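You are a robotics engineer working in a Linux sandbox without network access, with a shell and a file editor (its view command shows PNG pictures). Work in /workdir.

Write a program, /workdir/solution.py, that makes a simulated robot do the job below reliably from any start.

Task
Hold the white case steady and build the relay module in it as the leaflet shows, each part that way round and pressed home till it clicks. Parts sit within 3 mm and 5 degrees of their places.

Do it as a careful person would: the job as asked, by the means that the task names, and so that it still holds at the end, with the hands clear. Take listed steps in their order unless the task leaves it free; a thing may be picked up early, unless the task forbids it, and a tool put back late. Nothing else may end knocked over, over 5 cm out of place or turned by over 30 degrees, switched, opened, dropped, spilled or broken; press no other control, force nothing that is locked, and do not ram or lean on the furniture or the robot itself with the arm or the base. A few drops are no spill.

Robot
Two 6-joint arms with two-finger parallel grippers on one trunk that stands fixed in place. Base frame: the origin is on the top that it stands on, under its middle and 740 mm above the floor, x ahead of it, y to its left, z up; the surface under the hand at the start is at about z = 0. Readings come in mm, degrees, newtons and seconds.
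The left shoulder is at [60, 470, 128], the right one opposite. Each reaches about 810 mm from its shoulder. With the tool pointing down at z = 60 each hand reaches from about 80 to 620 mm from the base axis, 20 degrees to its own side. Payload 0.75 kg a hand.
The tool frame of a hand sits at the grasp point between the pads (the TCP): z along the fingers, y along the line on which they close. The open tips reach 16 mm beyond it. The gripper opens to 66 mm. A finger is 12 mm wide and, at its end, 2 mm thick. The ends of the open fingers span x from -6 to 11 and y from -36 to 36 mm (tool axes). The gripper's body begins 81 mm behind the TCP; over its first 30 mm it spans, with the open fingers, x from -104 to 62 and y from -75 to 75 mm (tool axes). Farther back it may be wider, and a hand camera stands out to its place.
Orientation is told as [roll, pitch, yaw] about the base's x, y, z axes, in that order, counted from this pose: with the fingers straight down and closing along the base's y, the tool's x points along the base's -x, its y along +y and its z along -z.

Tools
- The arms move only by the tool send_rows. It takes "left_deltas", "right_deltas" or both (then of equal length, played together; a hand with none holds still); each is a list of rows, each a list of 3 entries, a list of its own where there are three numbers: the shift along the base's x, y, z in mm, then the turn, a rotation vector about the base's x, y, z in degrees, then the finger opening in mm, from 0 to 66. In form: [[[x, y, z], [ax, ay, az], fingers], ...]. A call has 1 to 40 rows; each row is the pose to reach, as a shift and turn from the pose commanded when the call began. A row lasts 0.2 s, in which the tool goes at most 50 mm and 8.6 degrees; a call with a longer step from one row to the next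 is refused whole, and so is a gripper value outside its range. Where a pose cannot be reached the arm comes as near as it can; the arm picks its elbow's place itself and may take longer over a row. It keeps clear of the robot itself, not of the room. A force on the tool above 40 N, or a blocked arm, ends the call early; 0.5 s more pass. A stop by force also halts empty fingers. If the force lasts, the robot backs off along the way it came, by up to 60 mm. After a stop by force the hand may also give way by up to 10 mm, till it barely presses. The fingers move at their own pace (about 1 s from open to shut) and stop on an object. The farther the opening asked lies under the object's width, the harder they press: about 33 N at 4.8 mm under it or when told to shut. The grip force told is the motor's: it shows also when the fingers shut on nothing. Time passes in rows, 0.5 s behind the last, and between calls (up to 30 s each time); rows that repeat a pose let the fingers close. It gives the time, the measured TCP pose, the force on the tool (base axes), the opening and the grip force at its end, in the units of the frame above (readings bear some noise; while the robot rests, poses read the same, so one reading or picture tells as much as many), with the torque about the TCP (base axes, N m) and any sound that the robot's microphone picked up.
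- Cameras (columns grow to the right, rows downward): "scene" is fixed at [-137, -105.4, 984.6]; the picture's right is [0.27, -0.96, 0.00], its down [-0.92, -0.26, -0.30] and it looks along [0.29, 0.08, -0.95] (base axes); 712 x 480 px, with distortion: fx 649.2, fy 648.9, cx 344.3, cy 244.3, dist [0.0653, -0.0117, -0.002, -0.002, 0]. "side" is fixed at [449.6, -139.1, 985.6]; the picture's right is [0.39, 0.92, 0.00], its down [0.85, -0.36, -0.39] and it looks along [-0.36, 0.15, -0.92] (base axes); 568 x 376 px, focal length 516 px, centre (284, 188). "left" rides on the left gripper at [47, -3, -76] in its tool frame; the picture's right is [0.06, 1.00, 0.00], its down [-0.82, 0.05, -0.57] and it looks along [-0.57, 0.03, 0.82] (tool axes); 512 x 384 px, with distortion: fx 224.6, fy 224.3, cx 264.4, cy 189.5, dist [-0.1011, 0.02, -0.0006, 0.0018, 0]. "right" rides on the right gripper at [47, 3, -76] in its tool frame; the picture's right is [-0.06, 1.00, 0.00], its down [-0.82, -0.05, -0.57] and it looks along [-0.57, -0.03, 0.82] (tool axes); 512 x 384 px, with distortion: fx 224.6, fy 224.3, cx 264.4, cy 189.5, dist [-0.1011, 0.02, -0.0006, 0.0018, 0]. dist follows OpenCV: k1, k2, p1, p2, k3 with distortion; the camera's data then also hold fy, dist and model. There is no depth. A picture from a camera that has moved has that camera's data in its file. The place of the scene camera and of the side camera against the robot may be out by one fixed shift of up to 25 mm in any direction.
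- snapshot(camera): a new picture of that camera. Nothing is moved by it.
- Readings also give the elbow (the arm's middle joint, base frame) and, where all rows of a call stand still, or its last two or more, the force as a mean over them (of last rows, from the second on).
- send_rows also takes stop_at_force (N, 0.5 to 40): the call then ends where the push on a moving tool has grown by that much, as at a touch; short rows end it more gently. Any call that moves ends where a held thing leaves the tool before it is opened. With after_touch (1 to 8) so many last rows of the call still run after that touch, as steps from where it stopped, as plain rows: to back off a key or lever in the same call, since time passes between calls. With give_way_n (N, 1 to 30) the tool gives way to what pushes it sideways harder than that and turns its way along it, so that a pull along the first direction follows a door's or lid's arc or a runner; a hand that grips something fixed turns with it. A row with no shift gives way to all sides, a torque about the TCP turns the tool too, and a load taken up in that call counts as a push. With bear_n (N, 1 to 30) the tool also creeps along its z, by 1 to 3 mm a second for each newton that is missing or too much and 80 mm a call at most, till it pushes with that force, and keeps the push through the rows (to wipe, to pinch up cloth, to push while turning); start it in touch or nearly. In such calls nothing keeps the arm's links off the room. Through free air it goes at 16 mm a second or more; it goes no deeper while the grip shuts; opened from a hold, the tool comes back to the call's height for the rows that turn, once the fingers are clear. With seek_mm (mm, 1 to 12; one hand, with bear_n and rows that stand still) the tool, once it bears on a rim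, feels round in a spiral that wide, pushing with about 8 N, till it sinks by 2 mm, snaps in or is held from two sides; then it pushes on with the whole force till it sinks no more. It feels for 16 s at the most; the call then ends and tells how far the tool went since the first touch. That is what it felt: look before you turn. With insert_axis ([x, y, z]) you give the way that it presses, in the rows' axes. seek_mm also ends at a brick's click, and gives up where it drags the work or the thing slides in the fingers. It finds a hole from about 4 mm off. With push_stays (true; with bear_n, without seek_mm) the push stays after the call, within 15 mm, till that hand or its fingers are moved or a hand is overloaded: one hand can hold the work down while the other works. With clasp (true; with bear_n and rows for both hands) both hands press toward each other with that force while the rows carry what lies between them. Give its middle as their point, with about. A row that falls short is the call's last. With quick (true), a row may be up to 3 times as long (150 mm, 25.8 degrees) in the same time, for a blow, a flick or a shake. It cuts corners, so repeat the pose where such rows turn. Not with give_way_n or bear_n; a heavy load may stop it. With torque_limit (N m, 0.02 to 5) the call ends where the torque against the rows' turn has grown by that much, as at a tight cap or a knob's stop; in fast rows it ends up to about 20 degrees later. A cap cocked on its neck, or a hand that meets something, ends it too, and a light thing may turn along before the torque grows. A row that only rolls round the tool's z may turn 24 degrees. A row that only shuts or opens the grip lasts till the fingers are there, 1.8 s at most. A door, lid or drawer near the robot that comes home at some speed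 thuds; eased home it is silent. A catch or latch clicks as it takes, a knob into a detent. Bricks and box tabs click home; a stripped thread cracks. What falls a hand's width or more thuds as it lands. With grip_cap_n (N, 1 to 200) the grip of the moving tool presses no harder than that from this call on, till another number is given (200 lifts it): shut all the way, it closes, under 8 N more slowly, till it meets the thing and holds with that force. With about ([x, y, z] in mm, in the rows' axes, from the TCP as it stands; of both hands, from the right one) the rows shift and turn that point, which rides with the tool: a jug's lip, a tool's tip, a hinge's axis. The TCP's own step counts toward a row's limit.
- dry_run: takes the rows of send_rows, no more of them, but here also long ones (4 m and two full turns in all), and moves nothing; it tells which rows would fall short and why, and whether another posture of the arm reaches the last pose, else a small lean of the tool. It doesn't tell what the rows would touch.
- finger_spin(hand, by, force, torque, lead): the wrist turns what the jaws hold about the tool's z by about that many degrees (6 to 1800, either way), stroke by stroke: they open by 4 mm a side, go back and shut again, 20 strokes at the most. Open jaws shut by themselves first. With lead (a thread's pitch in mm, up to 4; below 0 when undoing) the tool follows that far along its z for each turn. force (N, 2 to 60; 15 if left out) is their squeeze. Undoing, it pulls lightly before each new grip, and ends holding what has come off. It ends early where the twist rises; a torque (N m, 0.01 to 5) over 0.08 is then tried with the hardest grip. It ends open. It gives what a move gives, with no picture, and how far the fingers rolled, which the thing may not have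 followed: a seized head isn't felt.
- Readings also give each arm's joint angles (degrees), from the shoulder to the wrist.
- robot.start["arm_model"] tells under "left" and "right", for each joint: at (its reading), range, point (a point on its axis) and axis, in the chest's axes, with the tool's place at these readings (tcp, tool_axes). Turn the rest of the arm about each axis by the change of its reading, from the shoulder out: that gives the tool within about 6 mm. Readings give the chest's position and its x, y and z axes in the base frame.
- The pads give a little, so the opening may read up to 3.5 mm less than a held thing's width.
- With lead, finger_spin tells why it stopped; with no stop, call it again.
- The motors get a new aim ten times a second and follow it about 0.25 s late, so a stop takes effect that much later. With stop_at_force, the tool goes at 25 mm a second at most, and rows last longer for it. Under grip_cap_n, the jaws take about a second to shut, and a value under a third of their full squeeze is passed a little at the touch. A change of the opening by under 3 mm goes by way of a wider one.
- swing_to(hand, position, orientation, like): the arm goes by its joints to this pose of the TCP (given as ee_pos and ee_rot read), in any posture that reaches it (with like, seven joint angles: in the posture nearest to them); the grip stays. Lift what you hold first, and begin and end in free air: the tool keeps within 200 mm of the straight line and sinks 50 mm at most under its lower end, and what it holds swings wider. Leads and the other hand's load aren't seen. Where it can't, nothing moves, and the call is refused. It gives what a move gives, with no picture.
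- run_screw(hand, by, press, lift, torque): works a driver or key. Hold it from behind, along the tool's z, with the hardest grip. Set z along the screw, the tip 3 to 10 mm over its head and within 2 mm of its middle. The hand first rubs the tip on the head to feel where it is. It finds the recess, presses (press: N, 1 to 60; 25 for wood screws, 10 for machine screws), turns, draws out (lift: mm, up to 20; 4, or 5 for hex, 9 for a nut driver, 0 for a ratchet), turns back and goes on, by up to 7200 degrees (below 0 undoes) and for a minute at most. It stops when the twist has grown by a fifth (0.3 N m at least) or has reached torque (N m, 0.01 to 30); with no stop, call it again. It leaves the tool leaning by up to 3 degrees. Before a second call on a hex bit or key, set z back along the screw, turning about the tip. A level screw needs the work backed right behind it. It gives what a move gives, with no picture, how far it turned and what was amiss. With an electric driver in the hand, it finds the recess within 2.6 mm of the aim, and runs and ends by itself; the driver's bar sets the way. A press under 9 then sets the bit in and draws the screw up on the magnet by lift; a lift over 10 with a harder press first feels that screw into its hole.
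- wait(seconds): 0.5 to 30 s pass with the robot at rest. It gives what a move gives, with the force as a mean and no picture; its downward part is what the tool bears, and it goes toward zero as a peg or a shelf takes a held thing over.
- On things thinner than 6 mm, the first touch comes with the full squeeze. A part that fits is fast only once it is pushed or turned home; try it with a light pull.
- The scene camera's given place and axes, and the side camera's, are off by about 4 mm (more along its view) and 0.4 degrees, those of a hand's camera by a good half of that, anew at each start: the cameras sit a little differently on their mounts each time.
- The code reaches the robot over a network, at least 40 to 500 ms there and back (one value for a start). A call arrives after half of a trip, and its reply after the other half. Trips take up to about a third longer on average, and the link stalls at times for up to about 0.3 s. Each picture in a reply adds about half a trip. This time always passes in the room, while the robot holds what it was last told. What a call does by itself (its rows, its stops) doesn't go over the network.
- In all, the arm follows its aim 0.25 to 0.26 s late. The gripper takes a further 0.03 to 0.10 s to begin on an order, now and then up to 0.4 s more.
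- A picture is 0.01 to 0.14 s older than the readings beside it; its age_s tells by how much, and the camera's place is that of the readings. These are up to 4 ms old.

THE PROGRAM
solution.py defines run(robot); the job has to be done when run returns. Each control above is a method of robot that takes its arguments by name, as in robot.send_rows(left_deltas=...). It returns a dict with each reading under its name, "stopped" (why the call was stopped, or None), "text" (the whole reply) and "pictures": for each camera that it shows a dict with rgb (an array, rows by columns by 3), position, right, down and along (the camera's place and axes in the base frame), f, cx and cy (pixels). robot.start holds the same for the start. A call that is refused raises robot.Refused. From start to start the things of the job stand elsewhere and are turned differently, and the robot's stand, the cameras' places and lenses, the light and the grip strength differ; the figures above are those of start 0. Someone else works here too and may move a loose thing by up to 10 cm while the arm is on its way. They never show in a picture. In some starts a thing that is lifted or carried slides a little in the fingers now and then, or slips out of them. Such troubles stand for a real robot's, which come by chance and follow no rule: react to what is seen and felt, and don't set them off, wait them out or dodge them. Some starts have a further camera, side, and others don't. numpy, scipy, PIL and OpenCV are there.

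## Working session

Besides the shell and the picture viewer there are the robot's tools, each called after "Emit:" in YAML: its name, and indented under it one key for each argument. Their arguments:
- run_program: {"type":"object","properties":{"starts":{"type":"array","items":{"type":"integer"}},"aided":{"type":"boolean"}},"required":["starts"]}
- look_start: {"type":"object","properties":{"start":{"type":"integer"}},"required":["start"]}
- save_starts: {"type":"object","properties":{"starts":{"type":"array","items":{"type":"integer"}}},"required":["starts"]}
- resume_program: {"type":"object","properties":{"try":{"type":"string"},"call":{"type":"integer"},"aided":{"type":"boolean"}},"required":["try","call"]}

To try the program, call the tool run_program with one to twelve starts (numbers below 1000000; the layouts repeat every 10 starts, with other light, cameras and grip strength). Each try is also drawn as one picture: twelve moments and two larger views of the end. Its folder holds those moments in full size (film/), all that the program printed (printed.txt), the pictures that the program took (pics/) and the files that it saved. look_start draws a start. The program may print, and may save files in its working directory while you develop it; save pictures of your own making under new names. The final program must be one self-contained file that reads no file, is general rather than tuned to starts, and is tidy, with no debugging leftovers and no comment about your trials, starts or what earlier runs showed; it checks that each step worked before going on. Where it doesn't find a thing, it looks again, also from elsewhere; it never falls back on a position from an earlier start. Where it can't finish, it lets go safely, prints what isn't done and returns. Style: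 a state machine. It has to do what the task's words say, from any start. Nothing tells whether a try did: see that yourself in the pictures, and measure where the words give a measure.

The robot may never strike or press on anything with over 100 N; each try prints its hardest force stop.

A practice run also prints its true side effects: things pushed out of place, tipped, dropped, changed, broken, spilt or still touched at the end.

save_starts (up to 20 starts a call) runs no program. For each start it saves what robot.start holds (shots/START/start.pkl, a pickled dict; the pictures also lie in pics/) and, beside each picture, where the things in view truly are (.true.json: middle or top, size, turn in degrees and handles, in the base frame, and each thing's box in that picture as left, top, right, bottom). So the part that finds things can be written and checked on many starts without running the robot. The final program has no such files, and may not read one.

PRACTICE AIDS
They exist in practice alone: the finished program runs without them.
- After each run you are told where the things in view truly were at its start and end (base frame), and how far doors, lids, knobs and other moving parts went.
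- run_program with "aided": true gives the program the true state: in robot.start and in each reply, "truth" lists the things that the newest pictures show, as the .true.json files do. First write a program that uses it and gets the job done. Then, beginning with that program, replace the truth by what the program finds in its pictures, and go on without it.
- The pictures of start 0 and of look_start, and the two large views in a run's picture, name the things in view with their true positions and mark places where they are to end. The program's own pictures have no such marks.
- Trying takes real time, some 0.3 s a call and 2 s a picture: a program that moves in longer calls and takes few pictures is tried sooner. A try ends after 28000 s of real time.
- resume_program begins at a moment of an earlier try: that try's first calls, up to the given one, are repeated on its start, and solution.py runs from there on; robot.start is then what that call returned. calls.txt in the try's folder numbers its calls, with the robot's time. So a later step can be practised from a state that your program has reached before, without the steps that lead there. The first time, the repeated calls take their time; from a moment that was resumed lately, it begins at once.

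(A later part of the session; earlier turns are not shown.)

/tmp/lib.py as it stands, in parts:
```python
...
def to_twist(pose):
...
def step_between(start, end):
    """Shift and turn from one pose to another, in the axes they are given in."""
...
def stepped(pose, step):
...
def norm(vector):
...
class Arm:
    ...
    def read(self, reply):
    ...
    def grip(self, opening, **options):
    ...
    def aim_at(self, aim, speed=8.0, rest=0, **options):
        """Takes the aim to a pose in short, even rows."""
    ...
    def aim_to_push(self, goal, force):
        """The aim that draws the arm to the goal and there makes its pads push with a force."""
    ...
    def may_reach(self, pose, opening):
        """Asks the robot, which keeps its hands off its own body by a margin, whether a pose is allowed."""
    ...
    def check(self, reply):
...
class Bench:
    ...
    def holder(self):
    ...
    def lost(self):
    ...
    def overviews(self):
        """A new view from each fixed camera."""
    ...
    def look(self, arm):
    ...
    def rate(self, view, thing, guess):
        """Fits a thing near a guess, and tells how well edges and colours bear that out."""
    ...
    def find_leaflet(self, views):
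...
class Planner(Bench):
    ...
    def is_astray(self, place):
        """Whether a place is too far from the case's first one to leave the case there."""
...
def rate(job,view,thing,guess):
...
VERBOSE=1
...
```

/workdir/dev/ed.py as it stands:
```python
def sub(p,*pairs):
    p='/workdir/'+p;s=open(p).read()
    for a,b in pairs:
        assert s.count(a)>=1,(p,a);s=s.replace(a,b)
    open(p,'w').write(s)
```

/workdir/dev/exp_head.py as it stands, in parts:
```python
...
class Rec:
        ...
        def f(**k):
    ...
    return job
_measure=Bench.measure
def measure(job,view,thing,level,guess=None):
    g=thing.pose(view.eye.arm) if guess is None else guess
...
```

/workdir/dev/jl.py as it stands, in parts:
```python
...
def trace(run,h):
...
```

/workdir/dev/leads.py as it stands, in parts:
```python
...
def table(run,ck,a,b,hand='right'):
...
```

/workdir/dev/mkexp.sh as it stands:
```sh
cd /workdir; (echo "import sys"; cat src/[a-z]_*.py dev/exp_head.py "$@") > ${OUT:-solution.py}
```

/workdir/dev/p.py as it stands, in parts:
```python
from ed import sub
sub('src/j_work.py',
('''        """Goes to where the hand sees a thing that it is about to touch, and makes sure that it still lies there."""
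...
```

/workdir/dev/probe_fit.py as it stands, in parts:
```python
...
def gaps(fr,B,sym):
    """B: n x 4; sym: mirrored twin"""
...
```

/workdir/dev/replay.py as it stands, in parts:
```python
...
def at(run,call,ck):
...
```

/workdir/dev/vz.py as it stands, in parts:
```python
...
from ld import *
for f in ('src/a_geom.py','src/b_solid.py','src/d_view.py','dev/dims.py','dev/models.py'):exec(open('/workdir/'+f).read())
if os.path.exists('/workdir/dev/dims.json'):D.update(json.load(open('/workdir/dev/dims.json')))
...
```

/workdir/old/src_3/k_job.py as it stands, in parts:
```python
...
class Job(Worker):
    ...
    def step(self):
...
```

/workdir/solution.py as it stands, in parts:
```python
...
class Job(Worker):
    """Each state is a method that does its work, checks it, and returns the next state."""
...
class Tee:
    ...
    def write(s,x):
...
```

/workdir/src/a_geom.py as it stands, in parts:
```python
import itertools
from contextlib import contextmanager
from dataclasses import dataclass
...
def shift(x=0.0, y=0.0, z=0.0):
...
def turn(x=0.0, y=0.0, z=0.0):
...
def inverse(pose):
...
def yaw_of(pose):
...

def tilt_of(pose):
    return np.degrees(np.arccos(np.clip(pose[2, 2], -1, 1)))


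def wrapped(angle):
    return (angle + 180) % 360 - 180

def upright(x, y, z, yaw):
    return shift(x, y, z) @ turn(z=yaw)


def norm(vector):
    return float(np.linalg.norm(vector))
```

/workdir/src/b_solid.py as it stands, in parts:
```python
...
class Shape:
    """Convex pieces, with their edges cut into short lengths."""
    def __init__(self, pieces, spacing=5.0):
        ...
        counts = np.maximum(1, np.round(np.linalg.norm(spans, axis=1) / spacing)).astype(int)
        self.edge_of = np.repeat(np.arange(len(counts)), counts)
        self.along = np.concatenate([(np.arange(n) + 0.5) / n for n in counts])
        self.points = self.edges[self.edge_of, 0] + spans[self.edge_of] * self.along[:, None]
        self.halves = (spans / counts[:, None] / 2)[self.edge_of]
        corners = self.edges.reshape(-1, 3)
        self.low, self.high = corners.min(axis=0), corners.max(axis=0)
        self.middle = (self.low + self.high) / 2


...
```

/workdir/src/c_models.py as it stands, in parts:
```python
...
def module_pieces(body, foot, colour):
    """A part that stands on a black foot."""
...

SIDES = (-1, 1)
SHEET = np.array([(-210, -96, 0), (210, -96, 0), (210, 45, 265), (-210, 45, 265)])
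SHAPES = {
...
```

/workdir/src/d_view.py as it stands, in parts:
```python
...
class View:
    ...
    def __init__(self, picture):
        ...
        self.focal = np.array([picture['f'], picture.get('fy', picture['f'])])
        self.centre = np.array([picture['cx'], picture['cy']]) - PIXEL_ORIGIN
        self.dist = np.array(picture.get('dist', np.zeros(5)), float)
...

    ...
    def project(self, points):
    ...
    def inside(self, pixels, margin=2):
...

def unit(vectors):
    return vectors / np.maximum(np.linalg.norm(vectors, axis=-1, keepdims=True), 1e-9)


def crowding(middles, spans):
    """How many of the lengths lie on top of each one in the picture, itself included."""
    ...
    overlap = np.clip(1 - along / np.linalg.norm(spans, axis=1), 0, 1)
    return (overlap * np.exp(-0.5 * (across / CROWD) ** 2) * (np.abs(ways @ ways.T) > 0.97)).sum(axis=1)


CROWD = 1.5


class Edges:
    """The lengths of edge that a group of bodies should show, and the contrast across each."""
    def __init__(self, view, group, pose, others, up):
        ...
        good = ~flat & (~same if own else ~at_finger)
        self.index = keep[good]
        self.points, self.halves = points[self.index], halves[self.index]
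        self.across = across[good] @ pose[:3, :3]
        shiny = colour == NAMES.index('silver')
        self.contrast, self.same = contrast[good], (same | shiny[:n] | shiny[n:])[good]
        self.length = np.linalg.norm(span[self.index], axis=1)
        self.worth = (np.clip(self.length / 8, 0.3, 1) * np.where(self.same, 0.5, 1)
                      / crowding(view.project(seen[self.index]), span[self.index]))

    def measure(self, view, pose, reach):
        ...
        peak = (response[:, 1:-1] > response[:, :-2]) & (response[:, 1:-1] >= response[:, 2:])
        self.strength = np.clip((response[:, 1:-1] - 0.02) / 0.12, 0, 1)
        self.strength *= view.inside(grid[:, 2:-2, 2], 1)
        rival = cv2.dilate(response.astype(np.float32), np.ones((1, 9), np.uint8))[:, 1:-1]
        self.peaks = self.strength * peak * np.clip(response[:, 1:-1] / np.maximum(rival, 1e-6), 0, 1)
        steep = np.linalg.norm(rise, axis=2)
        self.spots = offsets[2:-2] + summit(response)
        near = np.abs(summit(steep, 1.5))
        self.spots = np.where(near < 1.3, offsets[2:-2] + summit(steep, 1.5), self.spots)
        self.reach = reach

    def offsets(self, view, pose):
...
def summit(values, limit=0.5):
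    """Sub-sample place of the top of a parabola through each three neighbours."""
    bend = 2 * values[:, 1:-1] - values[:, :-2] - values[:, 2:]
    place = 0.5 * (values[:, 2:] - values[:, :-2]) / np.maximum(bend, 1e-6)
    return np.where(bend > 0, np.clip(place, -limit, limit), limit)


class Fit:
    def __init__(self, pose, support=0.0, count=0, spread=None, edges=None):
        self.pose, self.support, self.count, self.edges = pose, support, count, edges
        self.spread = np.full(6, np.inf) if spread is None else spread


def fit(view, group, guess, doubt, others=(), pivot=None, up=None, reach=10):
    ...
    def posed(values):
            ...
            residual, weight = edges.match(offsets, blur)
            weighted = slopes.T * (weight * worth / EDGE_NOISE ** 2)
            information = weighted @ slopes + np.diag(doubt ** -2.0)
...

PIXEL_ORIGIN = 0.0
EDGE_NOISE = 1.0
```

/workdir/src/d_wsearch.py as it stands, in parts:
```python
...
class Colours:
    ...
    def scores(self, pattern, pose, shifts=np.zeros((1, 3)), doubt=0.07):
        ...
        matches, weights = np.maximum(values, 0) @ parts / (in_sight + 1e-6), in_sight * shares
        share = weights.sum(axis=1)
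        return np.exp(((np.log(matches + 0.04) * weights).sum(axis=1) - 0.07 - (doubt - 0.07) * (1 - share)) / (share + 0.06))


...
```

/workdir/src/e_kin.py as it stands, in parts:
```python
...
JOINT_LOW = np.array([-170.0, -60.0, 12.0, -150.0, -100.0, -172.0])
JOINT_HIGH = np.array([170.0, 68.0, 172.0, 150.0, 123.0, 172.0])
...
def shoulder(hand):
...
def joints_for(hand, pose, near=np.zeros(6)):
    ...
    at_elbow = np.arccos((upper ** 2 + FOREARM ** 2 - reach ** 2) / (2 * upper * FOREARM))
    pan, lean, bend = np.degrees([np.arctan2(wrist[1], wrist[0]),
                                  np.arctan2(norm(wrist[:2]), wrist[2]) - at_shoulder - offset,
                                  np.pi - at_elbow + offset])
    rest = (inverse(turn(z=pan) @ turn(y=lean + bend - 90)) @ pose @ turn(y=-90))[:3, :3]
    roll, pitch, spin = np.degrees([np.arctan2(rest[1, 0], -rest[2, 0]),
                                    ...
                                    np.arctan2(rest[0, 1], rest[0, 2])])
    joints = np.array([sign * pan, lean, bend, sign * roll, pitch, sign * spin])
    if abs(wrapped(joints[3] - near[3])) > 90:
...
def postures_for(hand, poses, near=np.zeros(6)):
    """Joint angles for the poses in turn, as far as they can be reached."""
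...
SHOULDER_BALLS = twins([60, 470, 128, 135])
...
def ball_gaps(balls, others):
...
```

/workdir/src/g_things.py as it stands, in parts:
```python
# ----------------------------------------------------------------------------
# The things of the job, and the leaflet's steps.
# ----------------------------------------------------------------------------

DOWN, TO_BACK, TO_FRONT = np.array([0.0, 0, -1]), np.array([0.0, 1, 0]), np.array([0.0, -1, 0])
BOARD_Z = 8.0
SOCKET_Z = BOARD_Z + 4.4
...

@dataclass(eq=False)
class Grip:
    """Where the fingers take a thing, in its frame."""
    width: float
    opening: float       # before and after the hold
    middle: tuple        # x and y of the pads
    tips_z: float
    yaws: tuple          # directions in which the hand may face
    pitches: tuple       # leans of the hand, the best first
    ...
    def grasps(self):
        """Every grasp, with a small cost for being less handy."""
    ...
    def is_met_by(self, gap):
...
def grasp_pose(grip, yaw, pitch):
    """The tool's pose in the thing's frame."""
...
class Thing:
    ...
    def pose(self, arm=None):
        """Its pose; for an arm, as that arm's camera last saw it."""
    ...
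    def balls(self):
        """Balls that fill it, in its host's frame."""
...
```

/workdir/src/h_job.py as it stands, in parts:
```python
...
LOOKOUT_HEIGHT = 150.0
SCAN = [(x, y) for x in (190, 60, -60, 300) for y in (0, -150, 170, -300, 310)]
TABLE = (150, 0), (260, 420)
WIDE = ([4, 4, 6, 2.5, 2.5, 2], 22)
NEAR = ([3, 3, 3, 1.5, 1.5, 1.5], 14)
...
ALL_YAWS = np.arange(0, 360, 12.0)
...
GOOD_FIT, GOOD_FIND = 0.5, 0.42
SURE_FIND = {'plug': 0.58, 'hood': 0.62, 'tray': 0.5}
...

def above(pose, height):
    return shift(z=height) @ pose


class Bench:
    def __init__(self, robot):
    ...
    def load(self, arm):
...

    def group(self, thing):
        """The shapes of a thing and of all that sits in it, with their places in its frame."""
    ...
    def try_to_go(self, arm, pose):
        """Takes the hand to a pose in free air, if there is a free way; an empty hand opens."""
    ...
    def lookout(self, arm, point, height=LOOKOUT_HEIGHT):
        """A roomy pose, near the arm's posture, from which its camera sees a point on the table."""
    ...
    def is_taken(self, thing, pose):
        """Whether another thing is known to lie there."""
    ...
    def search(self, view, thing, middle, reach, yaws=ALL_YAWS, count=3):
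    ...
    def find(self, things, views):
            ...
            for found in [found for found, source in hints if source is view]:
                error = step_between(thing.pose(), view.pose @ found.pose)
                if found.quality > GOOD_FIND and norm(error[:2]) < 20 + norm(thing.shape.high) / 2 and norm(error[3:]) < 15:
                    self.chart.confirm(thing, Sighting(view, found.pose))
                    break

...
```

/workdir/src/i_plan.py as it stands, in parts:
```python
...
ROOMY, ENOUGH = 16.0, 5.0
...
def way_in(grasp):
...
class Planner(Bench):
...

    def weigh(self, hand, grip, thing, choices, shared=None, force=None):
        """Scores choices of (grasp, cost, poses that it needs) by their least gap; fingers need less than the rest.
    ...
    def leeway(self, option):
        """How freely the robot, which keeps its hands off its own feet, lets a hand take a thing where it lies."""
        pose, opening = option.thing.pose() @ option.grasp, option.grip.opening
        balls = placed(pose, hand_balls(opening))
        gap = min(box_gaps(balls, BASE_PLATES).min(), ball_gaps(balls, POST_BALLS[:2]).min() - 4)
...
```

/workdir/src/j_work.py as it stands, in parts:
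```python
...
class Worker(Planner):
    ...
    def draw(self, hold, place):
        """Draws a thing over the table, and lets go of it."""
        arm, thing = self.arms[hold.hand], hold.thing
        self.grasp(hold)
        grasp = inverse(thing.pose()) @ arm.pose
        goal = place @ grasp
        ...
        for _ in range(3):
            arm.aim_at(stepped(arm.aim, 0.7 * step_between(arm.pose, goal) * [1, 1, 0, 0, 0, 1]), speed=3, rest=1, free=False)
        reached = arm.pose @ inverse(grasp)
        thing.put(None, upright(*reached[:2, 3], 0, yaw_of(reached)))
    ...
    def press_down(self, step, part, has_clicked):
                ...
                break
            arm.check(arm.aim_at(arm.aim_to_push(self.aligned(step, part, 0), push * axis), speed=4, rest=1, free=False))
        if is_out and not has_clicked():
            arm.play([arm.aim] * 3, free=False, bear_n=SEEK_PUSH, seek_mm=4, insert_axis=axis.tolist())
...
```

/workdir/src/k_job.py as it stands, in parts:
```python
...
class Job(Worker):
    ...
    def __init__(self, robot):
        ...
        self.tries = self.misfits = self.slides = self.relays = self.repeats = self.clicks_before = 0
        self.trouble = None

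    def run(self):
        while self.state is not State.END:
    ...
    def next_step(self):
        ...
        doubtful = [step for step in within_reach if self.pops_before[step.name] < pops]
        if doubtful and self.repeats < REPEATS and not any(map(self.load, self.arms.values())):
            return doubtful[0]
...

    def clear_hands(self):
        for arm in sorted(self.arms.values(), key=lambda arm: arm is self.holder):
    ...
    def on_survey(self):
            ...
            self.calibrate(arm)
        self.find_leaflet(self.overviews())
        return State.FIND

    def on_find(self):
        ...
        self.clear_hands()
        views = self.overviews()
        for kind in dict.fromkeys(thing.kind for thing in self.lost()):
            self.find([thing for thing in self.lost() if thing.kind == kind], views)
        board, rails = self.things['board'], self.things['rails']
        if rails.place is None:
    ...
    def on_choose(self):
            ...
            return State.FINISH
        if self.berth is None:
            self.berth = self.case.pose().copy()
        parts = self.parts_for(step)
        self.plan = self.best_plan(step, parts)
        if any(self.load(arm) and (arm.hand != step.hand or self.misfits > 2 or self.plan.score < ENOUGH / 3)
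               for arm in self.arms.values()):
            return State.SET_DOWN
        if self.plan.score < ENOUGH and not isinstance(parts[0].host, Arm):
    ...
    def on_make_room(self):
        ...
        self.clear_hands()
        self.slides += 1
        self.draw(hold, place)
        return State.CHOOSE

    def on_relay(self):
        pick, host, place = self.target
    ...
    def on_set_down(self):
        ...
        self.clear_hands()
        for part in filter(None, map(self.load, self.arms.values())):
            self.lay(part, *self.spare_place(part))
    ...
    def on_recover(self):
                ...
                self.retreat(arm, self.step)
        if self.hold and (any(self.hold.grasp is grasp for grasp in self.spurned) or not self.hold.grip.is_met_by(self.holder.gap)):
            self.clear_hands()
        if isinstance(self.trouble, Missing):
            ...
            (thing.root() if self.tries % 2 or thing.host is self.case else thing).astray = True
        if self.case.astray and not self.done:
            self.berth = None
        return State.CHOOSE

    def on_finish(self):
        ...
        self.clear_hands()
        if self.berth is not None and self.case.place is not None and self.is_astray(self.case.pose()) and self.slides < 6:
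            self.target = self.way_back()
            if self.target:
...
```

```bash
cd /workdir; cp -r src old/src_8; cd dev; cat > q.py <<'EOF'
from ed import sub
# 1. berth follows a case that someone else has moved
sub('src/k_job.py',
("""        if self.berth is None:
            self.berth = self.case.pose().copy()
        parts =""","""        self.follow_case()
        parts ="""),
("""        if self.case.astray and not self.done:
            self.berth = None
""",""),
("""        self.slides += 1
        self.draw(hold, place)
""","""        self.slides += 1
        self.grasp(hold)
        self.last_place = None
        self.draw(hold, place)
"""),
("""        self.trouble = None

    def run""","""        self.trouble = self.last_place = None

    def run"""),
("""    def clear_hands(self):""","""    def follow_case(self):
        \"\"\"The case's berth is where it stood at first, or where someone else has put it since.\"\"\"
        here = self.case.pose().copy()
        if self.berth is None or (self.last_place is not None and norm((here - self.last_place)[:2, 3]) > 25):
            self.berth = here
        self.last_place = here

    def clear_hands(self):"""),
("""        self.find_leaflet(self.overviews())
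        return State.FIND""","""        return State.FIND"""),
("""        views = self.overviews()
        for kind""","""        views = self.overviews()
        if self.things['leaflet'].place is None and not self.find_leaflet(views):
            self.find_leaflet([self.look(arm) for arm in self.arms.values()])
        for kind"""),
("""        if self.hold and (any(self.hold.grasp is grasp for grasp in self.spurned) or not self.hold.grip.is_met_by(self.holder.gap)):
""","""        if self.hold and (self.is_spurned(self.hold.grasp) or not self.hold.grip.is_met_by(self.holder.gap)):
"""),
("""        if self.berth is not None and self.case.place is not None and self.is_astray(self.case.pose()) and self.slides < 6:
""","""        if self.berth is not None and self.case not in self.lost() and self.is_astray(self.case.pose()) and self.slides < 6:
"""),
)
sub('src/j_work.py',
("""        \"\"\"Draws a thing over the table, and lets go of it.\"\"\"
        arm, thing = self.arms[hold.hand], hold.thing
        self.grasp(hold)
""","""        \"\"\"Draws a thing that the fingers hold over the table, and lets go of it.\"\"\"
        arm, thing = self.arms[hold.hand], hold.thing
"""),
("""            arm.aim_at(stepped(arm.aim, 0.7 * step_between(arm.pose, goal) * [1, 1, 0, 0, 0, 1]), speed=3, rest=1, free=False)
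""","""            lag = step_between(arm.pose, goal) * [1, 1, 0, 0, 0, 1]
            arm.aim_at(stepped(arm.aim, 0.7 * lag), speed=3, rest=1, free=False)
"""),
("""            arm.check(arm.aim_at(arm.aim_to_push(self.aligned(step, part, 0), push * axis), speed=4, rest=1, free=False))
""","""            aim = arm.aim_to_push(self.aligned(step, part, 0), push * axis)
            arm.check(arm.aim_at(aim, speed=4, rest=1, free=False))
"""))
EOF
python q.py; cd ..; grep -n "spurned" src/*.py; awk 'length>120{print FILENAME":"FNR": "$0}' src/*.py; grep -n "spread\|residual\|\.edges\b" src/*.py dev/exp_head.py dev/replay.py | cut -c1-160
```

```text
src/i_plan.py:71:        self.spurned, self.latest = [], None
src/i_plan.py:96:                score *= 0.4 ** sum(np.allclose(grasp, other) for other in self.spurned)
src/k_job.py:40:            self.spurned += [self.plan.take.grasp, self.plan.hold.grasp]
src/k_job.py:42:            self.spurned += [self.latest.grasp]
src/k_job.py:203:        self.spurned = []
src/k_job.py:225:        if self.hold and (self.is_spurned(self.hold.grasp) or not self.hold.grip.is_met_by(self.holder.gap)):
src/c_models.py:86:     'converter': Shape(module_pieces((7.9, 15.9, 28.5), (5.5, 13), 'silver') + [patch(-6, 6, -14, 14, 28.5, 'label')], 3.5),
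src/d_wsearch.py:56:         """How well a pattern matches, for each shift of a pose in the camera's frame; doubt counts for what is hidden."""
src/d_wsearch.py:64:         return np.exp(((np.log(matches + 0.04) * weights).sum(axis=1) - 0.07 - (doubt - 0.07) * (1 - share)) / (share + 0.06))
src/d_wsearch.py:94:     shares = np.maximum(roots / roots.sum(), np.minimum(0.05 * roots, 0.13))[kinds // 4] / np.bincount(kinds // 4)[kinds // 4]
src/e_kin.py:175:             gaps[:, -self.loaded:] = np.minimum(gaps[:, -self.loaded:], ball_gaps(balls[:, -self.loaded:], SHOULDER_BALLS))
src/e_kin.py:190:                 gains = np.minimum(gaps, margin) - here - 8 * dips - np.r_[0, lengths][:len(gaps)] * (0.16 - 0.14 * way[2])
src/g_things.py:30:         return [(grasp_pose(self, yaw, pitch), 0.03 * rank) for yaw in self.yaws for rank, pitch in enumerate(self.pitches)]
src/h_job.py:72:         return [(thing.shape, np.eye(4))] + [(part.shape, part.place) for part in self.things.values() if part.host is thing]
src/h_job.py:171:             loads = [(load.shape, inverse(view.pose) @ load.pose()) for load in map(self.load, self.arms.values()) if load]
src/h_job.py:246:             found += self.search(view, thing, pose[:2, 3], 40, ALL_YAWS if is_plug else yaw_of(pose) + np.arange(-24, 25, 8), 2)
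src/h_job.py:254:         for arm in sorted(self.arms.values(), key=lambda arm: (bool(self.load(arm)), norm(shoulder(arm.hand)[:2] - point))):
src/h_job.py:259:                     if things and found.quality > SURE_FIND.get(things[0].kind, GOOD_FIND) and not self.is_taken(things[0], found.seen):
src/h_job.py:268:         hints = [(found, view) for view in views for found in self.search(view, things[0], *TABLE, count=3 + len(things))]
src/h_job.py:269:         points += [(found.quality, found.seen[:2, 3]) for found, _ in hints] + [(0.25, np.array(spot, float)) for spot in SCAN]
src/h_job.py:273:             if left and all(norm(point - other) > 35 for other in tried + [t.place[:2, 3] for t in things if t not in left]):
src/h_job.py:281:                 if found.quality > GOOD_FIND and norm(error[:2]) < 20 + norm(thing.shape.high) / 2 and norm(error[3:]) < 15:
src/i_plan.py:78:         solved = [(*choice, postures) for choice in choices if len(postures := postures_for(hand, choice[2])) == len(choice[2])]
src/i_plan.py:86:         slack = np.minimum(np.abs(postures[..., 4]) - 8, np.minimum(postures - JOINT_LOW, JOINT_HIGH - postures).min(axis=2) - 3)
src/i_plan.py:107:             if gap > margin + 26 or (gap > margin and self.arms[option.hand].may_reach(shift(*margin * inward) @ pose, opening)):
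src/i_plan.py:143:         choices = [(grasp, cost / 3, [pose for place in places for pose in way_in(place @ grasp)]) for grasp, cost in grip.grasps()]
src/i_plan.py:228:         """Where a part may be laid, as host and place, spot by spot: a plug on the fitted hood, or else on the table."""
src/k_job.py:236:         if self.berth is not None and self.case not in self.lost() and self.is_astray(self.case.pose()) and self.slides < 6:
src/b_solid.py:68:        self.edges = np.concatenate([edges for _, edges, _ in pieces])
src/b_solid.py:69:        spans = self.edges[:, 1] - self.edges[:, 0]
src/b_solid.py:73:        self.points = self.edges[self.edge_of, 0] + spans[self.edge_of] * self.along[:, None]
src/b_solid.py:75:        corners = self.edges.reshape(-1, 3)
src/d_view.py:140:        """For each length, the residual to the edges found near it, and a weight."""
src/d_view.py:155:    def __init__(self, pose, support=0.0, count=0, spread=None, edges=None):
src/d_view.py:156:        self.pose, self.support, self.count, self.edges = pose, support, count, edges
src/d_view.py:157:        self.spread = np.full(6, np.inf) if spread is None else spread
src/d_view.py:184:            residual, weight = edges.match(offsets, blur)
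src/d_view.py:187:            twist = twist + np.linalg.solve(information, weighted @ residual - twist / doubt ** 2)
src/d_view.py:188:    edges.residual, edges.weight = edges.match(edges.offsets(view, posed(twist)), 0.8)
src/d_view.py:190:    spread = np.sqrt(np.diag(np.linalg.inv(information)))
src/d_view.py:191:    return Fit(posed(twist), support, len(worth), spread, edges)
dev/exp_head.py:41:    f=_measure(job,view,thing,level,guess);e=f.edges
dev/replay.py:23:        e=f.edges
```

```bash
cd /workdir/dev; cat > q.py <<'EOF'
from ed import sub
sub('src/a_geom.py',
("""import itertools
from contextlib""",'''"""Builds the relay module in the white case with two arms.

Every thing has a solid model. It is found by its colours and measured by fitting its edges to a hand camera's
picture, so that parts are lined up with the case as that camera sees both, whatever the joints read. For each step
of the leaflet, a planner picks a grasp for the part and a hold for the other hand on one of the case's ears. A part
counts as home when it has clicked and is seen in its place. The state machine is the class Job, at the end.
"""

import itertools
from contextlib'''),
("""def tilt_of(pose):
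    return np.degrees(np.arccos(np.clip(pose[2, 2], -1, 1)))


""",""),
("""    return float(np.linalg.norm(vector))
""","""    return float(np.linalg.norm(vector))


def unit(vectors):
    return vectors / np.maximum(np.linalg.norm(vectors, axis=-1, keepdims=True), 1e-9)
"""),
("""def upright(x, y, z, yaw):
    return shift(x, y, z) @ turn(z=yaw)
""","""def upright(x, y, z, yaw):
    return shift(x, y, z) @ turn(z=yaw)


def above(pose, height):
    return shift(z=height) @ pose
"""))
sub('src/h_job.py',
("""def above(pose, height):
    return shift(z=height) @ pose


""",""),
("""        return [(thing.shape, np.eye(4))] + [(part.shape, part.place) for part in self.things.values() if part.host is thing]
""","""        parts = [part for part in self.things.values() if part.host is thing]
        return [(thing.shape, np.eye(4))] + [(part.shape, part.place) for part in parts]
"""),
("""            loads = [(load.shape, inverse(view.pose) @ load.pose()) for load in map(self.load, self.arms.values()) if load]
""","""            loads = [(load.shape, inverse(view.pose) @ load.pose()) for load in self.loads()]
"""),
("""    def group(self, thing):""","""    def loads(self):
        return [thing for thing in self.things.values() if isinstance(thing.host, Arm)]

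    def group(self, thing):"""),
("""            found += self.search(view, thing, pose[:2, 3], 40, ALL_YAWS if is_plug else yaw_of(pose) + np.arange(-24, 25, 8), 2)
""","""            yaws = ALL_YAWS if is_plug else yaw_of(pose) + np.arange(-24, 25, 8)
            found += self.search(view, thing, pose[:2, 3], 40, yaws, 2)
"""),
("""        for arm in sorted(self.arms.values(), key=lambda arm: (bool(self.load(arm)), norm(shoulder(arm.hand)[:2] - point))):
            pose = self.lookout(arm, point)
            if pose is not None and self.try_to_go(arm, pose):
                view, things = self.look(arm), list(things)
                for found in self.search(view, things[0], point, 130, count=5 + len(things)):
                    if things and found.quality > SURE_FIND.get(things[0].kind, GOOD_FIND) and not self.is_taken(things[0], found.seen):
""","""        nearer_first = sorted(self.arms.values(), key=lambda arm: norm(shoulder(arm.hand)[:2] - point))
        for arm in sorted(nearer_first, key=lambda arm: bool(self.load(arm))):
            pose = self.lookout(arm, point)
            if pose is not None and self.try_to_go(arm, pose):
                view, things, sure = self.look(arm), list(things), SURE_FIND.get(things[0].kind, GOOD_FIND)
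                for found in self.search(view, things[0], point, 130, count=5 + len(things)):
                    if things and found.quality > sure and not self.is_taken(things[0], found.seen):
"""),
("""        hints = [(found, view) for view in views for found in self.search(view, things[0], *TABLE, count=3 + len(things))]
        points += [(found.quality, found.seen[:2, 3]) for found, _ in hints] + [(0.25, np.array(spot, float)) for spot in SCAN]
""","""        hints = [(found, view) for view in views
                 for found in self.search(view, things[0], *TABLE, count=3 + len(things))]
        points += [(found.quality, found.seen[:2, 3]) for found, _ in hints] + [(0.25, spot) for spot in SCAN]
"""),
("""SCAN = [(x, y) for x in""","""SCAN = [np.array([x, y], float) for x in"""),
("""            if left and all(norm(point - other) > 35 for other in tried + [t.place[:2, 3] for t in things if t not in left]):
""","""            covered = tried + [thing.place[:2, 3] for thing in things if thing not in left]
            if left and all(norm(point - other) > 35 for other in covered):
"""),
("""                error = step_between(thing.pose(), view.pose @ found.pose)
                if found.quality > GOOD_FIND and norm(error[:2]) < 20 + norm(thing.shape.high) / 2 and norm(error[3:]) < 15:
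""","""                error = step_between(thing.pose(), view.pose @ found.pose)
                is_same = norm(error[:2]) < 20 + norm(thing.shape.high) / 2 and norm(error[3:]) < 15
                if is_same and found.quality > GOOD_FIND:
"""),
("""WIDE = ([4,""","""# How far off a guess may be: in mm and degrees, and in pixels.
WIDE = ([4,"""),
)
sub('src/c_models.py',
("""    'converter': Shape(module_pieces((7.9, 15.9, 28.5), (5.5, 13), 'silver') + [patch""","""    'converter': Shape(module_pieces((7.9, 15.9, 28.5), (5.5, 13), 'silver')
                       + [patch"""),
("""SIDES = (-1, 1)
SHEET""","""SHEET"""),
("""# ----------------------------------------------------------------------------


def slab""","""# ----------------------------------------------------------------------------

SIDES = (-1, 1)


def slab"""))
sub('src/b_solid.py',
("""        self.edges = np.concatenate([edges for _, edges, _ in pieces])
        spans = self.edges[:, 1] - self.edges[:, 0]
""","""        edges = np.concatenate([edges for _, edges, _ in pieces])
        spans = edges[:, 1] - edges[:, 0]
"""),
("""        self.edge_of = np.repeat(np.arange(len(counts)), counts)
        self.along = np.concatenate([(np.arange(n) + 0.5) / n for n in counts])
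        self.points = self.edges[self.edge_of, 0] + spans[self.edge_of] * self.along[:, None]
        self.halves = (spans / counts[:, None] / 2)[self.edge_of]
        corners = self.edges.reshape(-1, 3)
        self.low, self.high = corners.min(axis=0), corners.max(axis=0)
""","""        edge_of = np.repeat(np.arange(len(counts)), counts)
        along = np.concatenate([(np.arange(n) + 0.5) / n for n in counts])
        self.points = edges[edge_of, 0] + spans[edge_of] * along[:, None]
        self.halves = (spans / counts[:, None] / 2)[edge_of]
        self.low, self.high = edges.min(axis=(0, 1)), edges.max(axis=(0, 1))
"""))
sub('src/d_view.py',
(" - PIXEL_ORIGIN",""),
("""

PIXEL_ORIGIN = 0.0
EDGE_NOISE = 1.0
""",""),
(" / EDGE_NOISE ** 2",""),
("""def unit(vectors):
    return vectors / np.maximum(np.linalg.norm(vectors, axis=-1, keepdims=True), 1e-9)


""",""),
("""CROWD = 1.5


""",""),
("(across / CROWD)","(across / 1.5)"),
("""class Fit:
    def __init__(self, pose, support=0.0, count=0, spread=None, edges=None):
        self.pose, self.support, self.count, self.edges = pose, support, count, edges
        self.spread = np.full(6, np.inf) if spread is None else spread
""","""@dataclass
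class Fit:
    pose: np.ndarray           # in the camera's frame
    support: float = 0.0       # how much of the model's edges the picture shows
    count: int = 0             # lengths of edge in sight
    seen: np.ndarray = None    # in the base frame
    quality: float = 0.0       # by edges and colours together
"""),
("""    edges.residual, edges.weight = edges.match(edges.offsets(view, posed(twist)), 0.8)
    support = float((edges.weight * worth).sum() / worth.sum() / 0.8)
    spread = np.sqrt(np.diag(np.linalg.inv(information)))
    return Fit(posed(twist), support, len(worth), spread, edges)
""","""    _, weight = edges.match(edges.offsets(view, posed(twist)), 0.8)
    return Fit(posed(twist), float(weight @ worth / worth.sum() / 0.8), len(worth))
"""),
("""        self.index = keep[good]
        self.points, self.halves = points[self.index], halves[self.index]
""","""        keep = keep[good]
        self.points, self.halves = points[keep], halves[keep]
"""),
("""        self.length = np.linalg.norm(span[self.index], axis=1)
        self.worth = (np.clip(self.length / 8, 0.3, 1) * np.where(self.same, 0.5, 1)
                      / crowding(view.project(seen[self.index]), span[self.index]))
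""","""        self.worth = (np.clip(np.linalg.norm(span[keep], axis=1) / 8, 0.3, 1) * np.where(self.same, 0.5, 1)
                      / crowding(view.project(seen[keep]), span[keep]))
        self.pixels = self.normals = self.peaks = self.spots = self.reach = None
"""),
("""        self.strength = np.clip((response[:, 1:-1] - 0.02) / 0.12, 0, 1)
        self.strength *= view.inside(grid[:, 2:-2, 2], 1)
""","""        strength = np.clip((response[:, 1:-1] - 0.02) / 0.12, 0, 1) * view.inside(grid[:, 2:-2, 2], 1)
"""),
("self.strength * peak","strength * peak"),
("""        steep = np.linalg.norm(rise, axis=2)
        self.spots = offsets[2:-2] + summit(response)
        near = np.abs(summit(steep, 1.5))
        self.spots = np.where(near < 1.3, offsets[2:-2] + summit(steep, 1.5), self.spots)
""","""        steepest = summit(np.linalg.norm(rise, axis=2), 1.5)
        self.spots = offsets[2:-2] + np.where(np.abs(steepest) < 1.3, steepest, summit(response))
"""),
("""    bend = 2 * values[:, 1:-1] - values[:, :-2] - values[:, 2:]
    place = 0.5 * (values[:, 2:] - values[:, :-2]) / np.maximum(bend, 1e-6)
    return np.where(bend > 0,""","""    curve = 2 * values[:, 1:-1] - values[:, :-2] - values[:, 2:]
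    place = 0.5 * (values[:, 2:] - values[:, :-2]) / np.maximum(curve, 1e-6)
    return np.where(curve > 0,"""))
sub('src/d_wsearch.py',
("""How well a pattern matches, for each shift of a pose in the camera's frame; doubt counts for what is hidden.""",
 """How well a pattern matches, for each shift of a pose in the camera's frame; doubt counts for hidden parts."""),
("""        share = weights.sum(axis=1)
        return np.exp(((np.log(matches + 0.04) * weights).sum(axis=1) - 0.07 - (doubt - 0.07) * (1 - share)) / (share + 0.06))
""","""        share, evidence = weights.sum(axis=1), (np.log(matches + 0.04) * weights).sum(axis=1)
        return np.exp((evidence - 0.07 - (doubt - 0.07) * (1 - share)) / (share + 0.06))
"""),
("""    shares = np.maximum(roots / roots.sum(), np.minimum(0.05 * roots, 0.13))[kinds // 4] / np.bincount(kinds // 4)[kinds // 4]
    shares /= shares.sum()
""","""    shares = np.maximum(roots / roots.sum(), np.minimum(0.05 * roots, 0.13))[kinds // 4]
    shares /= np.bincount(kinds // 4)[kinds // 4]
    shares /= shares.sum()
"""))
sub('src/e_kin.py',
("""            gaps[:, -self.loaded:] = np.minimum(gaps[:, -self.loaded:], ball_gaps(balls[:, -self.loaded:], SHOULDER_BALLS))
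""","""            load = np.s_[:, -self.loaded:]
            gaps[load] = np.minimum(gaps[load], ball_gaps(balls[load], SHOULDER_BALLS))
"""),
("""                gains = np.minimum(gaps, margin) - here - 8 * dips - np.r_[0, lengths][:len(gaps)] * (0.16 - 0.14 * way[2])
""","""                effort = np.r_[0, lengths][:len(gaps)] * (0.16 - 0.14 * way[2])
                gains = np.minimum(gaps, margin) - here - 8 * dips - effort
"""),
("""    pan, lean, bend = np.degrees([np.arctan2(wrist[1], wrist[0]),
                                  np.arctan2(norm(wrist[:2]), wrist[2]) - at_shoulder - offset,
                                  np.pi - at_elbow + offset])
    rest = (inverse(turn(z=pan) @ turn(y=lean + bend - 90))""","""    pan, lean, elbow = np.degrees([np.arctan2(wrist[1], wrist[0]),
                                   np.arctan2(norm(wrist[:2]), wrist[2]) - at_shoulder - offset,
                                   np.pi - at_elbow + offset])
    rest = (inverse(turn(z=pan) @ turn(y=lean + elbow - 90))"""),
("[sign * pan, lean, bend, sign","[sign * pan, lean, elbow, sign"))
sub('src/g_things.py',
("""        return [(grasp_pose(self, yaw, pitch), 0.03 * rank) for yaw in self.yaws for rank, pitch in enumerate(self.pitches)]
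""","""        return [(grasp_pose(self, yaw, pitch), 0.03 * rank)
                for yaw in self.yaws for rank, pitch in enumerate(self.pitches)]
"""))
sub('src/i_plan.py',
("""        solved = [(*choice, postures) for choice in choices if len(postures := postures_for(hand, choice[2])) == len(choice[2])]
""","""        solved = [(grasp, cost, poses, postures) for grasp, cost, poses in choices
                  if len(postures := postures_for(hand, poses)) == len(poses)]
"""),
("""        slack = np.minimum(np.abs(postures[..., 4]) - 8, np.minimum(postures - JOINT_LOW, JOINT_HIGH - postures).min(axis=2) - 3)
""","""        to_limits = np.minimum(postures - JOINT_LOW, JOINT_HIGH - postures).min(axis=2)
        slack = np.minimum(np.abs(postures[..., 4]) - 8, to_limits - 3)
"""),
("""            if gap > margin + 26 or (gap > margin and self.arms[option.hand].may_reach(shift(*margin * inward) @ pose, opening)):
""","""            if gap > margin + 26 or (gap > margin and arm.may_reach(shift(*margin * inward) @ pose, opening)):
"""),
("""        pose, opening = option.thing.pose() @ option.grasp, option.grip.opening
""","""        arm, pose, opening = self.arms[option.hand], option.thing.pose() @ option.grasp, option.grip.opening
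"""),
("""        choices = [(grasp, cost / 3, [pose for place in places for pose in way_in(place @ grasp)]) for grasp, cost in grip.grasps()]
""","""        choices = [(grasp, cost / 3, [pose for place in places for pose in way_in(place @ grasp)])
                   for grasp, cost in grip.grasps()]
"""),
("""Where a part may be laid, as host and place, spot by spot: a plug on the fitted hood, or else on the table.""",
 """Where a part may be laid, as host and place, spot by spot: a plug on the fitted hood, or on the table."""),
("""0.4 ** sum(np.allclose(grasp, other) for other in self.spurned)""","""0.4 ** self.times_spurned(grasp)"""),
("""    def weigh(self""","""    def times_spurned(self, grasp):
        return sum(np.allclose(grasp, other) for other in self.spurned)

    def weigh(self"""))
sub('src/k_job.py',
("self.is_spurned(self.hold.grasp)","self.times_spurned(self.hold.grasp)"),
("""        if self.berth is not None and self.case not in self.lost() and self.is_astray(self.case.pose()) and self.slides < 6:
            self.target = self.way_back()
            if self.target:
                return State.MAKE_ROOM
        return State.END
""","""        if self.berth is None or self.case in self.lost() or not self.is_astray(self.case.pose()) or self.slides > 5:
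            return State.END
        self.target = self.way_back()
        return State.MAKE_ROOM if self.target else State.END
"""),
("not any(map(self.load, self.arms.values()))","not self.loads()"),
("filter(None, map(self.load, self.arms.values()))","self.loads()"),
("any(map(self.load, self.arms.values()))","self.loads()"),
("""        if any(self.load(arm) and (arm.hand != step.hand or self.misfits > 2 or self.plan.score < ENOUGH / 3)
               for arm in self.arms.values()):
""","""        is_badly_held = self.misfits > 2 or self.plan.score < ENOUGH / 3
        if any(is_badly_held or part.host.hand != step.hand for part in self.loads()):
"""))
sub('dev/exp_head.py',
("_measure=Bench.measure\n","""def tilt_of(pose):return np.degrees(np.arccos(np.clip(pose[2, 2], -1, 1)))
_match=Edges.match
def match(e,o,b):
    r=_match(e,o,b);e.weight=r[1];Fit.last=e;return r
Edges.match=match
_measure=Bench.measure
"""),
("e=f.edges\n","e=f.edges=Fit.last if f.count else None\n"))
EOF
python q.py; cd ..; awk 'length>120{print FILENAME":"FNR": "$0}' src/*.py; python dev/unused.py; tail -5 src/d_view.py | cat -A | tail -4 | cut -c1-60; head -3 src/d_wsearch.py
```

```text
unused ['numpy']
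long []
2391 lines
        columns = np.clip(np.rint(slopes @ trials.T).astype(
        score = soft[rows, columns].sum(axis=0) / worth.sum(
        best, scale = trials[np.argsort(-score)[:12]], scale
    return best[0]$
# ----------------------------------------------------------------------------
# Searching: a model's colours are tried all over the table.
# ----------------------------------------------------------------------------
```

```bash
cd /workdir; cat > dev/mkfinal.py <<'EOF'
import glob,sys
parts=[open(p).read().strip('\n') for p in sorted(glob.glob('/workdir/src/[a-z]_*.py'))]
open(sys.argv[1] if len(sys.argv)>1 else '/workdir/solution.py','w').write('\n\n\n'.join(parts)+'\n')
EOF
cat > dev/e24.py <<'EOF'
def main(r):
    job=Job(r);job.link.fixed_cameras=['scene'];job.run()
EOF
cat dev/replay.py; cat dev/plan_test.py; cat dev/snd.py dev/prs.py
```

```text
"""offline: job+view at a snapshot call of a run"""
import pickle,glob,json,time,sys
exec(open('/tmp/lib.py').read())
from mont import mont
from ld import load
class Fake:
    def __init__(s,start):s.start=start;s.Refused=Exception;s.log=[];s.notes=[];s.base=0;s.t0=time.time()
def logof(run):return load(sorted(glob.glob(f'/workdir/runs/{run}*'))[0])
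def at(run,call,ck):
    global REC
    s,l=logof(run);REC=r=Fake(s);job=restore(*ck)
    for n,k,rep in l[:call]:
        if 'left_ee_pos' in rep:
            for a in job.arms.values():a.read(rep)
    if l[call-1][0]!='snapshot':return job,None
    r.snapshot=lambda camera:l[call-1][2]
    cam=l[call-1][1]['camera']
    if cam in HANDS:return job,job.look(job.arms[cam])
    v=job.snapshot(cam);v.eye=Eye(job.chart,cam,v.given);return job,v
def draw(view,fits,sc=1.5,gamma=.75):
    o=cv2.resize((255*(view.rgb[...,::-1]/255)**gamma).astype(np.uint8),None,fx=sc,fy=sc,interpolation=cv2.INTER_CUBIC)
    for f in fits:
        e=f.edges
        if e is None:continue
        a=view.project(apply(f.pose,e.points-e.halves*.5));b=view.project(apply(f.pose,e.points+e.halves*.5))
        for p,q,w in zip(a,b,e.weight):cv2.line(o,tuple(np.round(((p+.5)*sc-.5)*16).astype(int)),tuple(np.round(((q+.5)*sc-.5)*16).astype(int)),(0,255,255) if w>.45 else (0,0,255),1,cv2.LINE_AA,4)
    return o
exec(open('plan_lib.py').read())
def may(arm,pose,op):
    B=placed(pose,hand_balls(op));a=np.linalg.norm(B[:,:2]-shoulder(arm.hand)[:2],axis=1)-104;b=B[:,2]-79
    return (np.hypot(np.maximum(a,0),np.maximum(b,0))-B[:,3]).min()>10 and ball_gaps(B,POST_BALLS[:2]).min()>12
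Arm.may_reach=may
for st in eval(sys.argv[1]):
    job=mk(st);out=[];t0=time.time();job.berth=job.case.pose().copy()
    while len(job.done)<14:
        try:s=Job.__dict__['on_choose'].__closure__[0].cell_contents(job)
        except Trouble as t:out.append(str(t));break
        if s is State.MAKE_ROOM:out.append(f'ROOM{job.target[1].thing.name[:4]} {desc(job.target[1].grasp)} {np.round(job.target[1].grip.middle)} {step_between(job.berth if job.target[1].thing is job.case else job.target[1].thing.place,job.target[0])[[0,1,5]].round()} {job.target[1].hand} {job.target[1].score:.0f}');job.target[1].thing.place=job.target[0];job.slides+=1;job.hold=None
        elif s is State.RELAY:p,h,pl=job.target;out.append(f'RELAY{"hood" if h else ""}{to_twist(pl)[[0,1,5]].round()} {p.score:.0f} {desc(p.grasp)}');p.thing.put(h,pl);job.relays+=1;job.hold=None
        else:
            P=job.plan;out.append(f'{job.step.name[:3]} {P.score:.0f}'+(f'[{desc(P.take.grasp)} {desc(P.hold.grasp)} e{reachable(P.take.hand,job.case.pose()@job.step.home@P.take.grasp)[2]:.0f}]' if job.step.is_sideways else '')+('' if P.hold is job.hold else 'H'));job.hold=P.hold;job.part.put(job.case,job.step.home);job.done[job.step.name]=job.part;job.link.clicks+=1;job.pops_before[job.step.name]=0;job.slides=job.relays=0
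    print(st,' '.join(out),f'{time.time()-t0:.0f}s',flush=True)
import sys,re,glob
for d in sorted(glob.glob(f'/workdir/runs/{sys.argv[1]}*')):
    out=[];cur=''
    for l in open(d+'/trace.txt'):
        m=re.match(r'CK \d+ \(\d+\) (\w+) (.*) \d+s',l)
        if m:cur=m[1][:3].lower()+':'+''.join(w[:3] for w in m[2].split())
        m=re.search(r"! (\d+) .*heard: ([^']*)",l)
        if m:out.append((cur,m[1],m[2]))
    s=' '.join(o[2] for o in out)
    print(d[-12:],s.count('snap'),s.count('pop'),[o for i,o in enumerate(out) if o[2]!='snap' or not o[0].startswith('pre') or sum(p[0]==o[0] for p in out)>1])
import sys,re,glob
import numpy as np
rows={}
for d in sorted(glob.glob(f'/workdir/runs/{sys.argv[1]}*')):
    cur=None
    for l in open(d+'/trace.txt'):
        m=re.match(r'CK (\d+) \(\d+\) (\w+) (.*) \d+s',l)
        if m:
            cur=[] if m[2]=='PRESS' else None
            if cur is not None:rows.setdefault(m[3],[]).append((d[-2:]+'@'+m[1],cur));last=None
        elif cur is not None:
            m=re.match(r'  offset (\d+) (\S+) \[(.*?)\] \[(.*?)\] F \[(.*?)\]',l)
            if m and m[1]!=last:
                last=m[1];a=np.array(m[3].split(),float);F=np.array(m[5].split(),float)
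                cur.append(f"{m[2]}({a[0]:.1f},{a[1]+a[2]:.1f})"+(f"F{F[2]:.0f}" if 'plug' not in list(rows)[-1] else ''))
            m=re.search(r"! (\d+) .*heard: ([^']*)",l)
            if m:cur.append(('SEEK' if 'first touch' in l else '')+m[2].upper()+'@'+m[1])
for k,v in rows.items():
    if len(sys.argv)>2 and not re.search(sys.argv[2],k):continue
    print(k)
    for n,c in v:print('  ',n,' '.join(c))
```

```bash
cd /workdir; OUT=/tmp/lib.py sh dev/mkexp.sh; (echo "import sys"; cat old/src_8/[a-z]_*.py; sed -e '/^def tilt_of/d' dev/exp_head.py | sed 's/e=f.edges=Fit.last if f.count else None/e=f.edges/') > /tmp/lib_old.py; grep -n "CK\|see" runs/040_start50/trace.txt | sed -n '20,34p'; cd dev; cat > q.py <<'EOF'
import sys
src=open('replay.py').read().replace('/tmp/lib.py',sys.argv[1])
exec(src)
import re
tr=open('/workdir/runs/040_start50/trace.txt').read().split('\n')
ck=None;n=0
for l in tr:
    m=re.match(r'CK (\d+)',l)
    if m:ck=int(m[1])
    m=re.match(r'   see (\d+) case',l)
    if m and ck and ck>100 and n<3:
        n+=1;job,v=at('040_start50',int(m[1]),('040_start50',ck));VERBOSE=0
        f=job.rate(v,job.case,job.case.pose());print(ck,m[1],f.support,f.quality,f.count,to_twist(f.seen).round(3).tolist())
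EOF
python q.py /tmp/lib.py; python q.py /tmp/lib_old.py; timeout 500 python plan_test.py "[3]"
```

```text
126:   see 64 board sup 0.78 n 516 [ 0.  -0.2  0.4 -0.  -0.1 -0.1] tilt 0.9 z 9.5
127:CK 64 (64) CHOOSE board 208s
129:CK 64 (64) HOLD orange relay 1 208s
132:   see 75 case sup 0.74 n 342 [-0.1 -0.6 -0.3  0.1  0.2 -0. ] tilt 0.5 z 0.1
133:CK 81 (81) PICK orange relay 1 241s
137:   see 85 tray sup 0.77 n 221 [ 0.7 -0.   0.4 -0.2 -0.3  0. ] tilt 0.7 z -0.3
138:   see 85 orange relay 1 sup 0.99 n 38 [-0.9  0.  -0.5 -0.   0.  -0. ] tilt 0.7 z 3.5
139:   see 91 orange relay 1 sup 0.90 n 44 [-0.5  0.1  0.3 -0.   0.4  0. ] tilt 0.6 z 52.0
140:CK 91 (91) ALIGN orange relay 1 266s
141:   see 93 orange relay 1 sup 0.89 n 44 [ 0.  0.  0. -0. -0. -0.] tilt 0.6 z 59.2
143:   see 95 orange relay 1 sup 0.76 n 43 [ 0.1  0.  -0.   0.  -0.   0. ] tilt 0.6 z 23.3
144:   see 95 case sup 0.73 n 218 [-0.1  0.2 -0.8 -0.   0.1  0. ] tilt 0.1 z -1.3
146:   see 99 orange relay 1 sup 0.78 n 43 [-0.  0. -0. -0. -0. -0.] tilt 0.4 z 18.6
147:   see 99 case sup 0.72 n 215 [-0.3  0.   0.2 -0.   0.1 -0. ] tilt 0.1 z -1.1
149:   see 103 orange relay 1 sup 0.75 n 44 [-0.  0.  0. -0.  0. -0.] tilt 0.4 z 20.2
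106 110 0.6302390827147499 0.4589358741046348 188 [166.083, 42.006, -0.982, -0.078, 0.344, -64.352]
119 123 0.7669675000191468 0.6379853497746141 287 [166.352, 42.234, -0.618, 0.156, 0.875, -64.431]
119 127 0.7217830893006331 0.589823784539059 293 [166.459, 41.623, -0.698, -0.059, 0.418, -64.375]
106 110 0.6302390827147499 0.4589358741046348 188 [166.083, 42.006, -0.982, -0.078, 0.344, -64.352]
119 123 0.7669675000191468 0.6379853497746141 287 [166.352, 42.234, -0.618, 0.156, 0.875, -64.431]
119 127 0.7217830893006331 0.589823784539059 293 [166.459, 41.623, -0.698, -0.059, 0.418, -64.375]
3 ROOMcase y0p-45 [-89.   0.] [  0.   0. -10.] left 16 boa 12H ora 13H blu 14 blu 14 ora 14 con 15 fus 15 rad 15 hoo 12H dis 16H fro 9[y90p-30 y0p-50 e40]H RELAYhood[-22.   0.   0.] 13 y90p8 fro 12[y90p-12 y180p-54 e92]H RELAYhood[-22.   0.  30.] 16 y90p-0 bac 8[y-90p-0 y180p-54 e65]H ROOMplug y-21p24 [ 8. -3.] [34. 56.  0.] right 8 bac 14[y90p-18 y0p-50 e58]H 2s
```

```bash
cd /workdir; sh dev/mkexp.sh dev/e24.py; cp -r src old/src_9; python -m py_compile solution.py && echo ok
```

```text
ok
```

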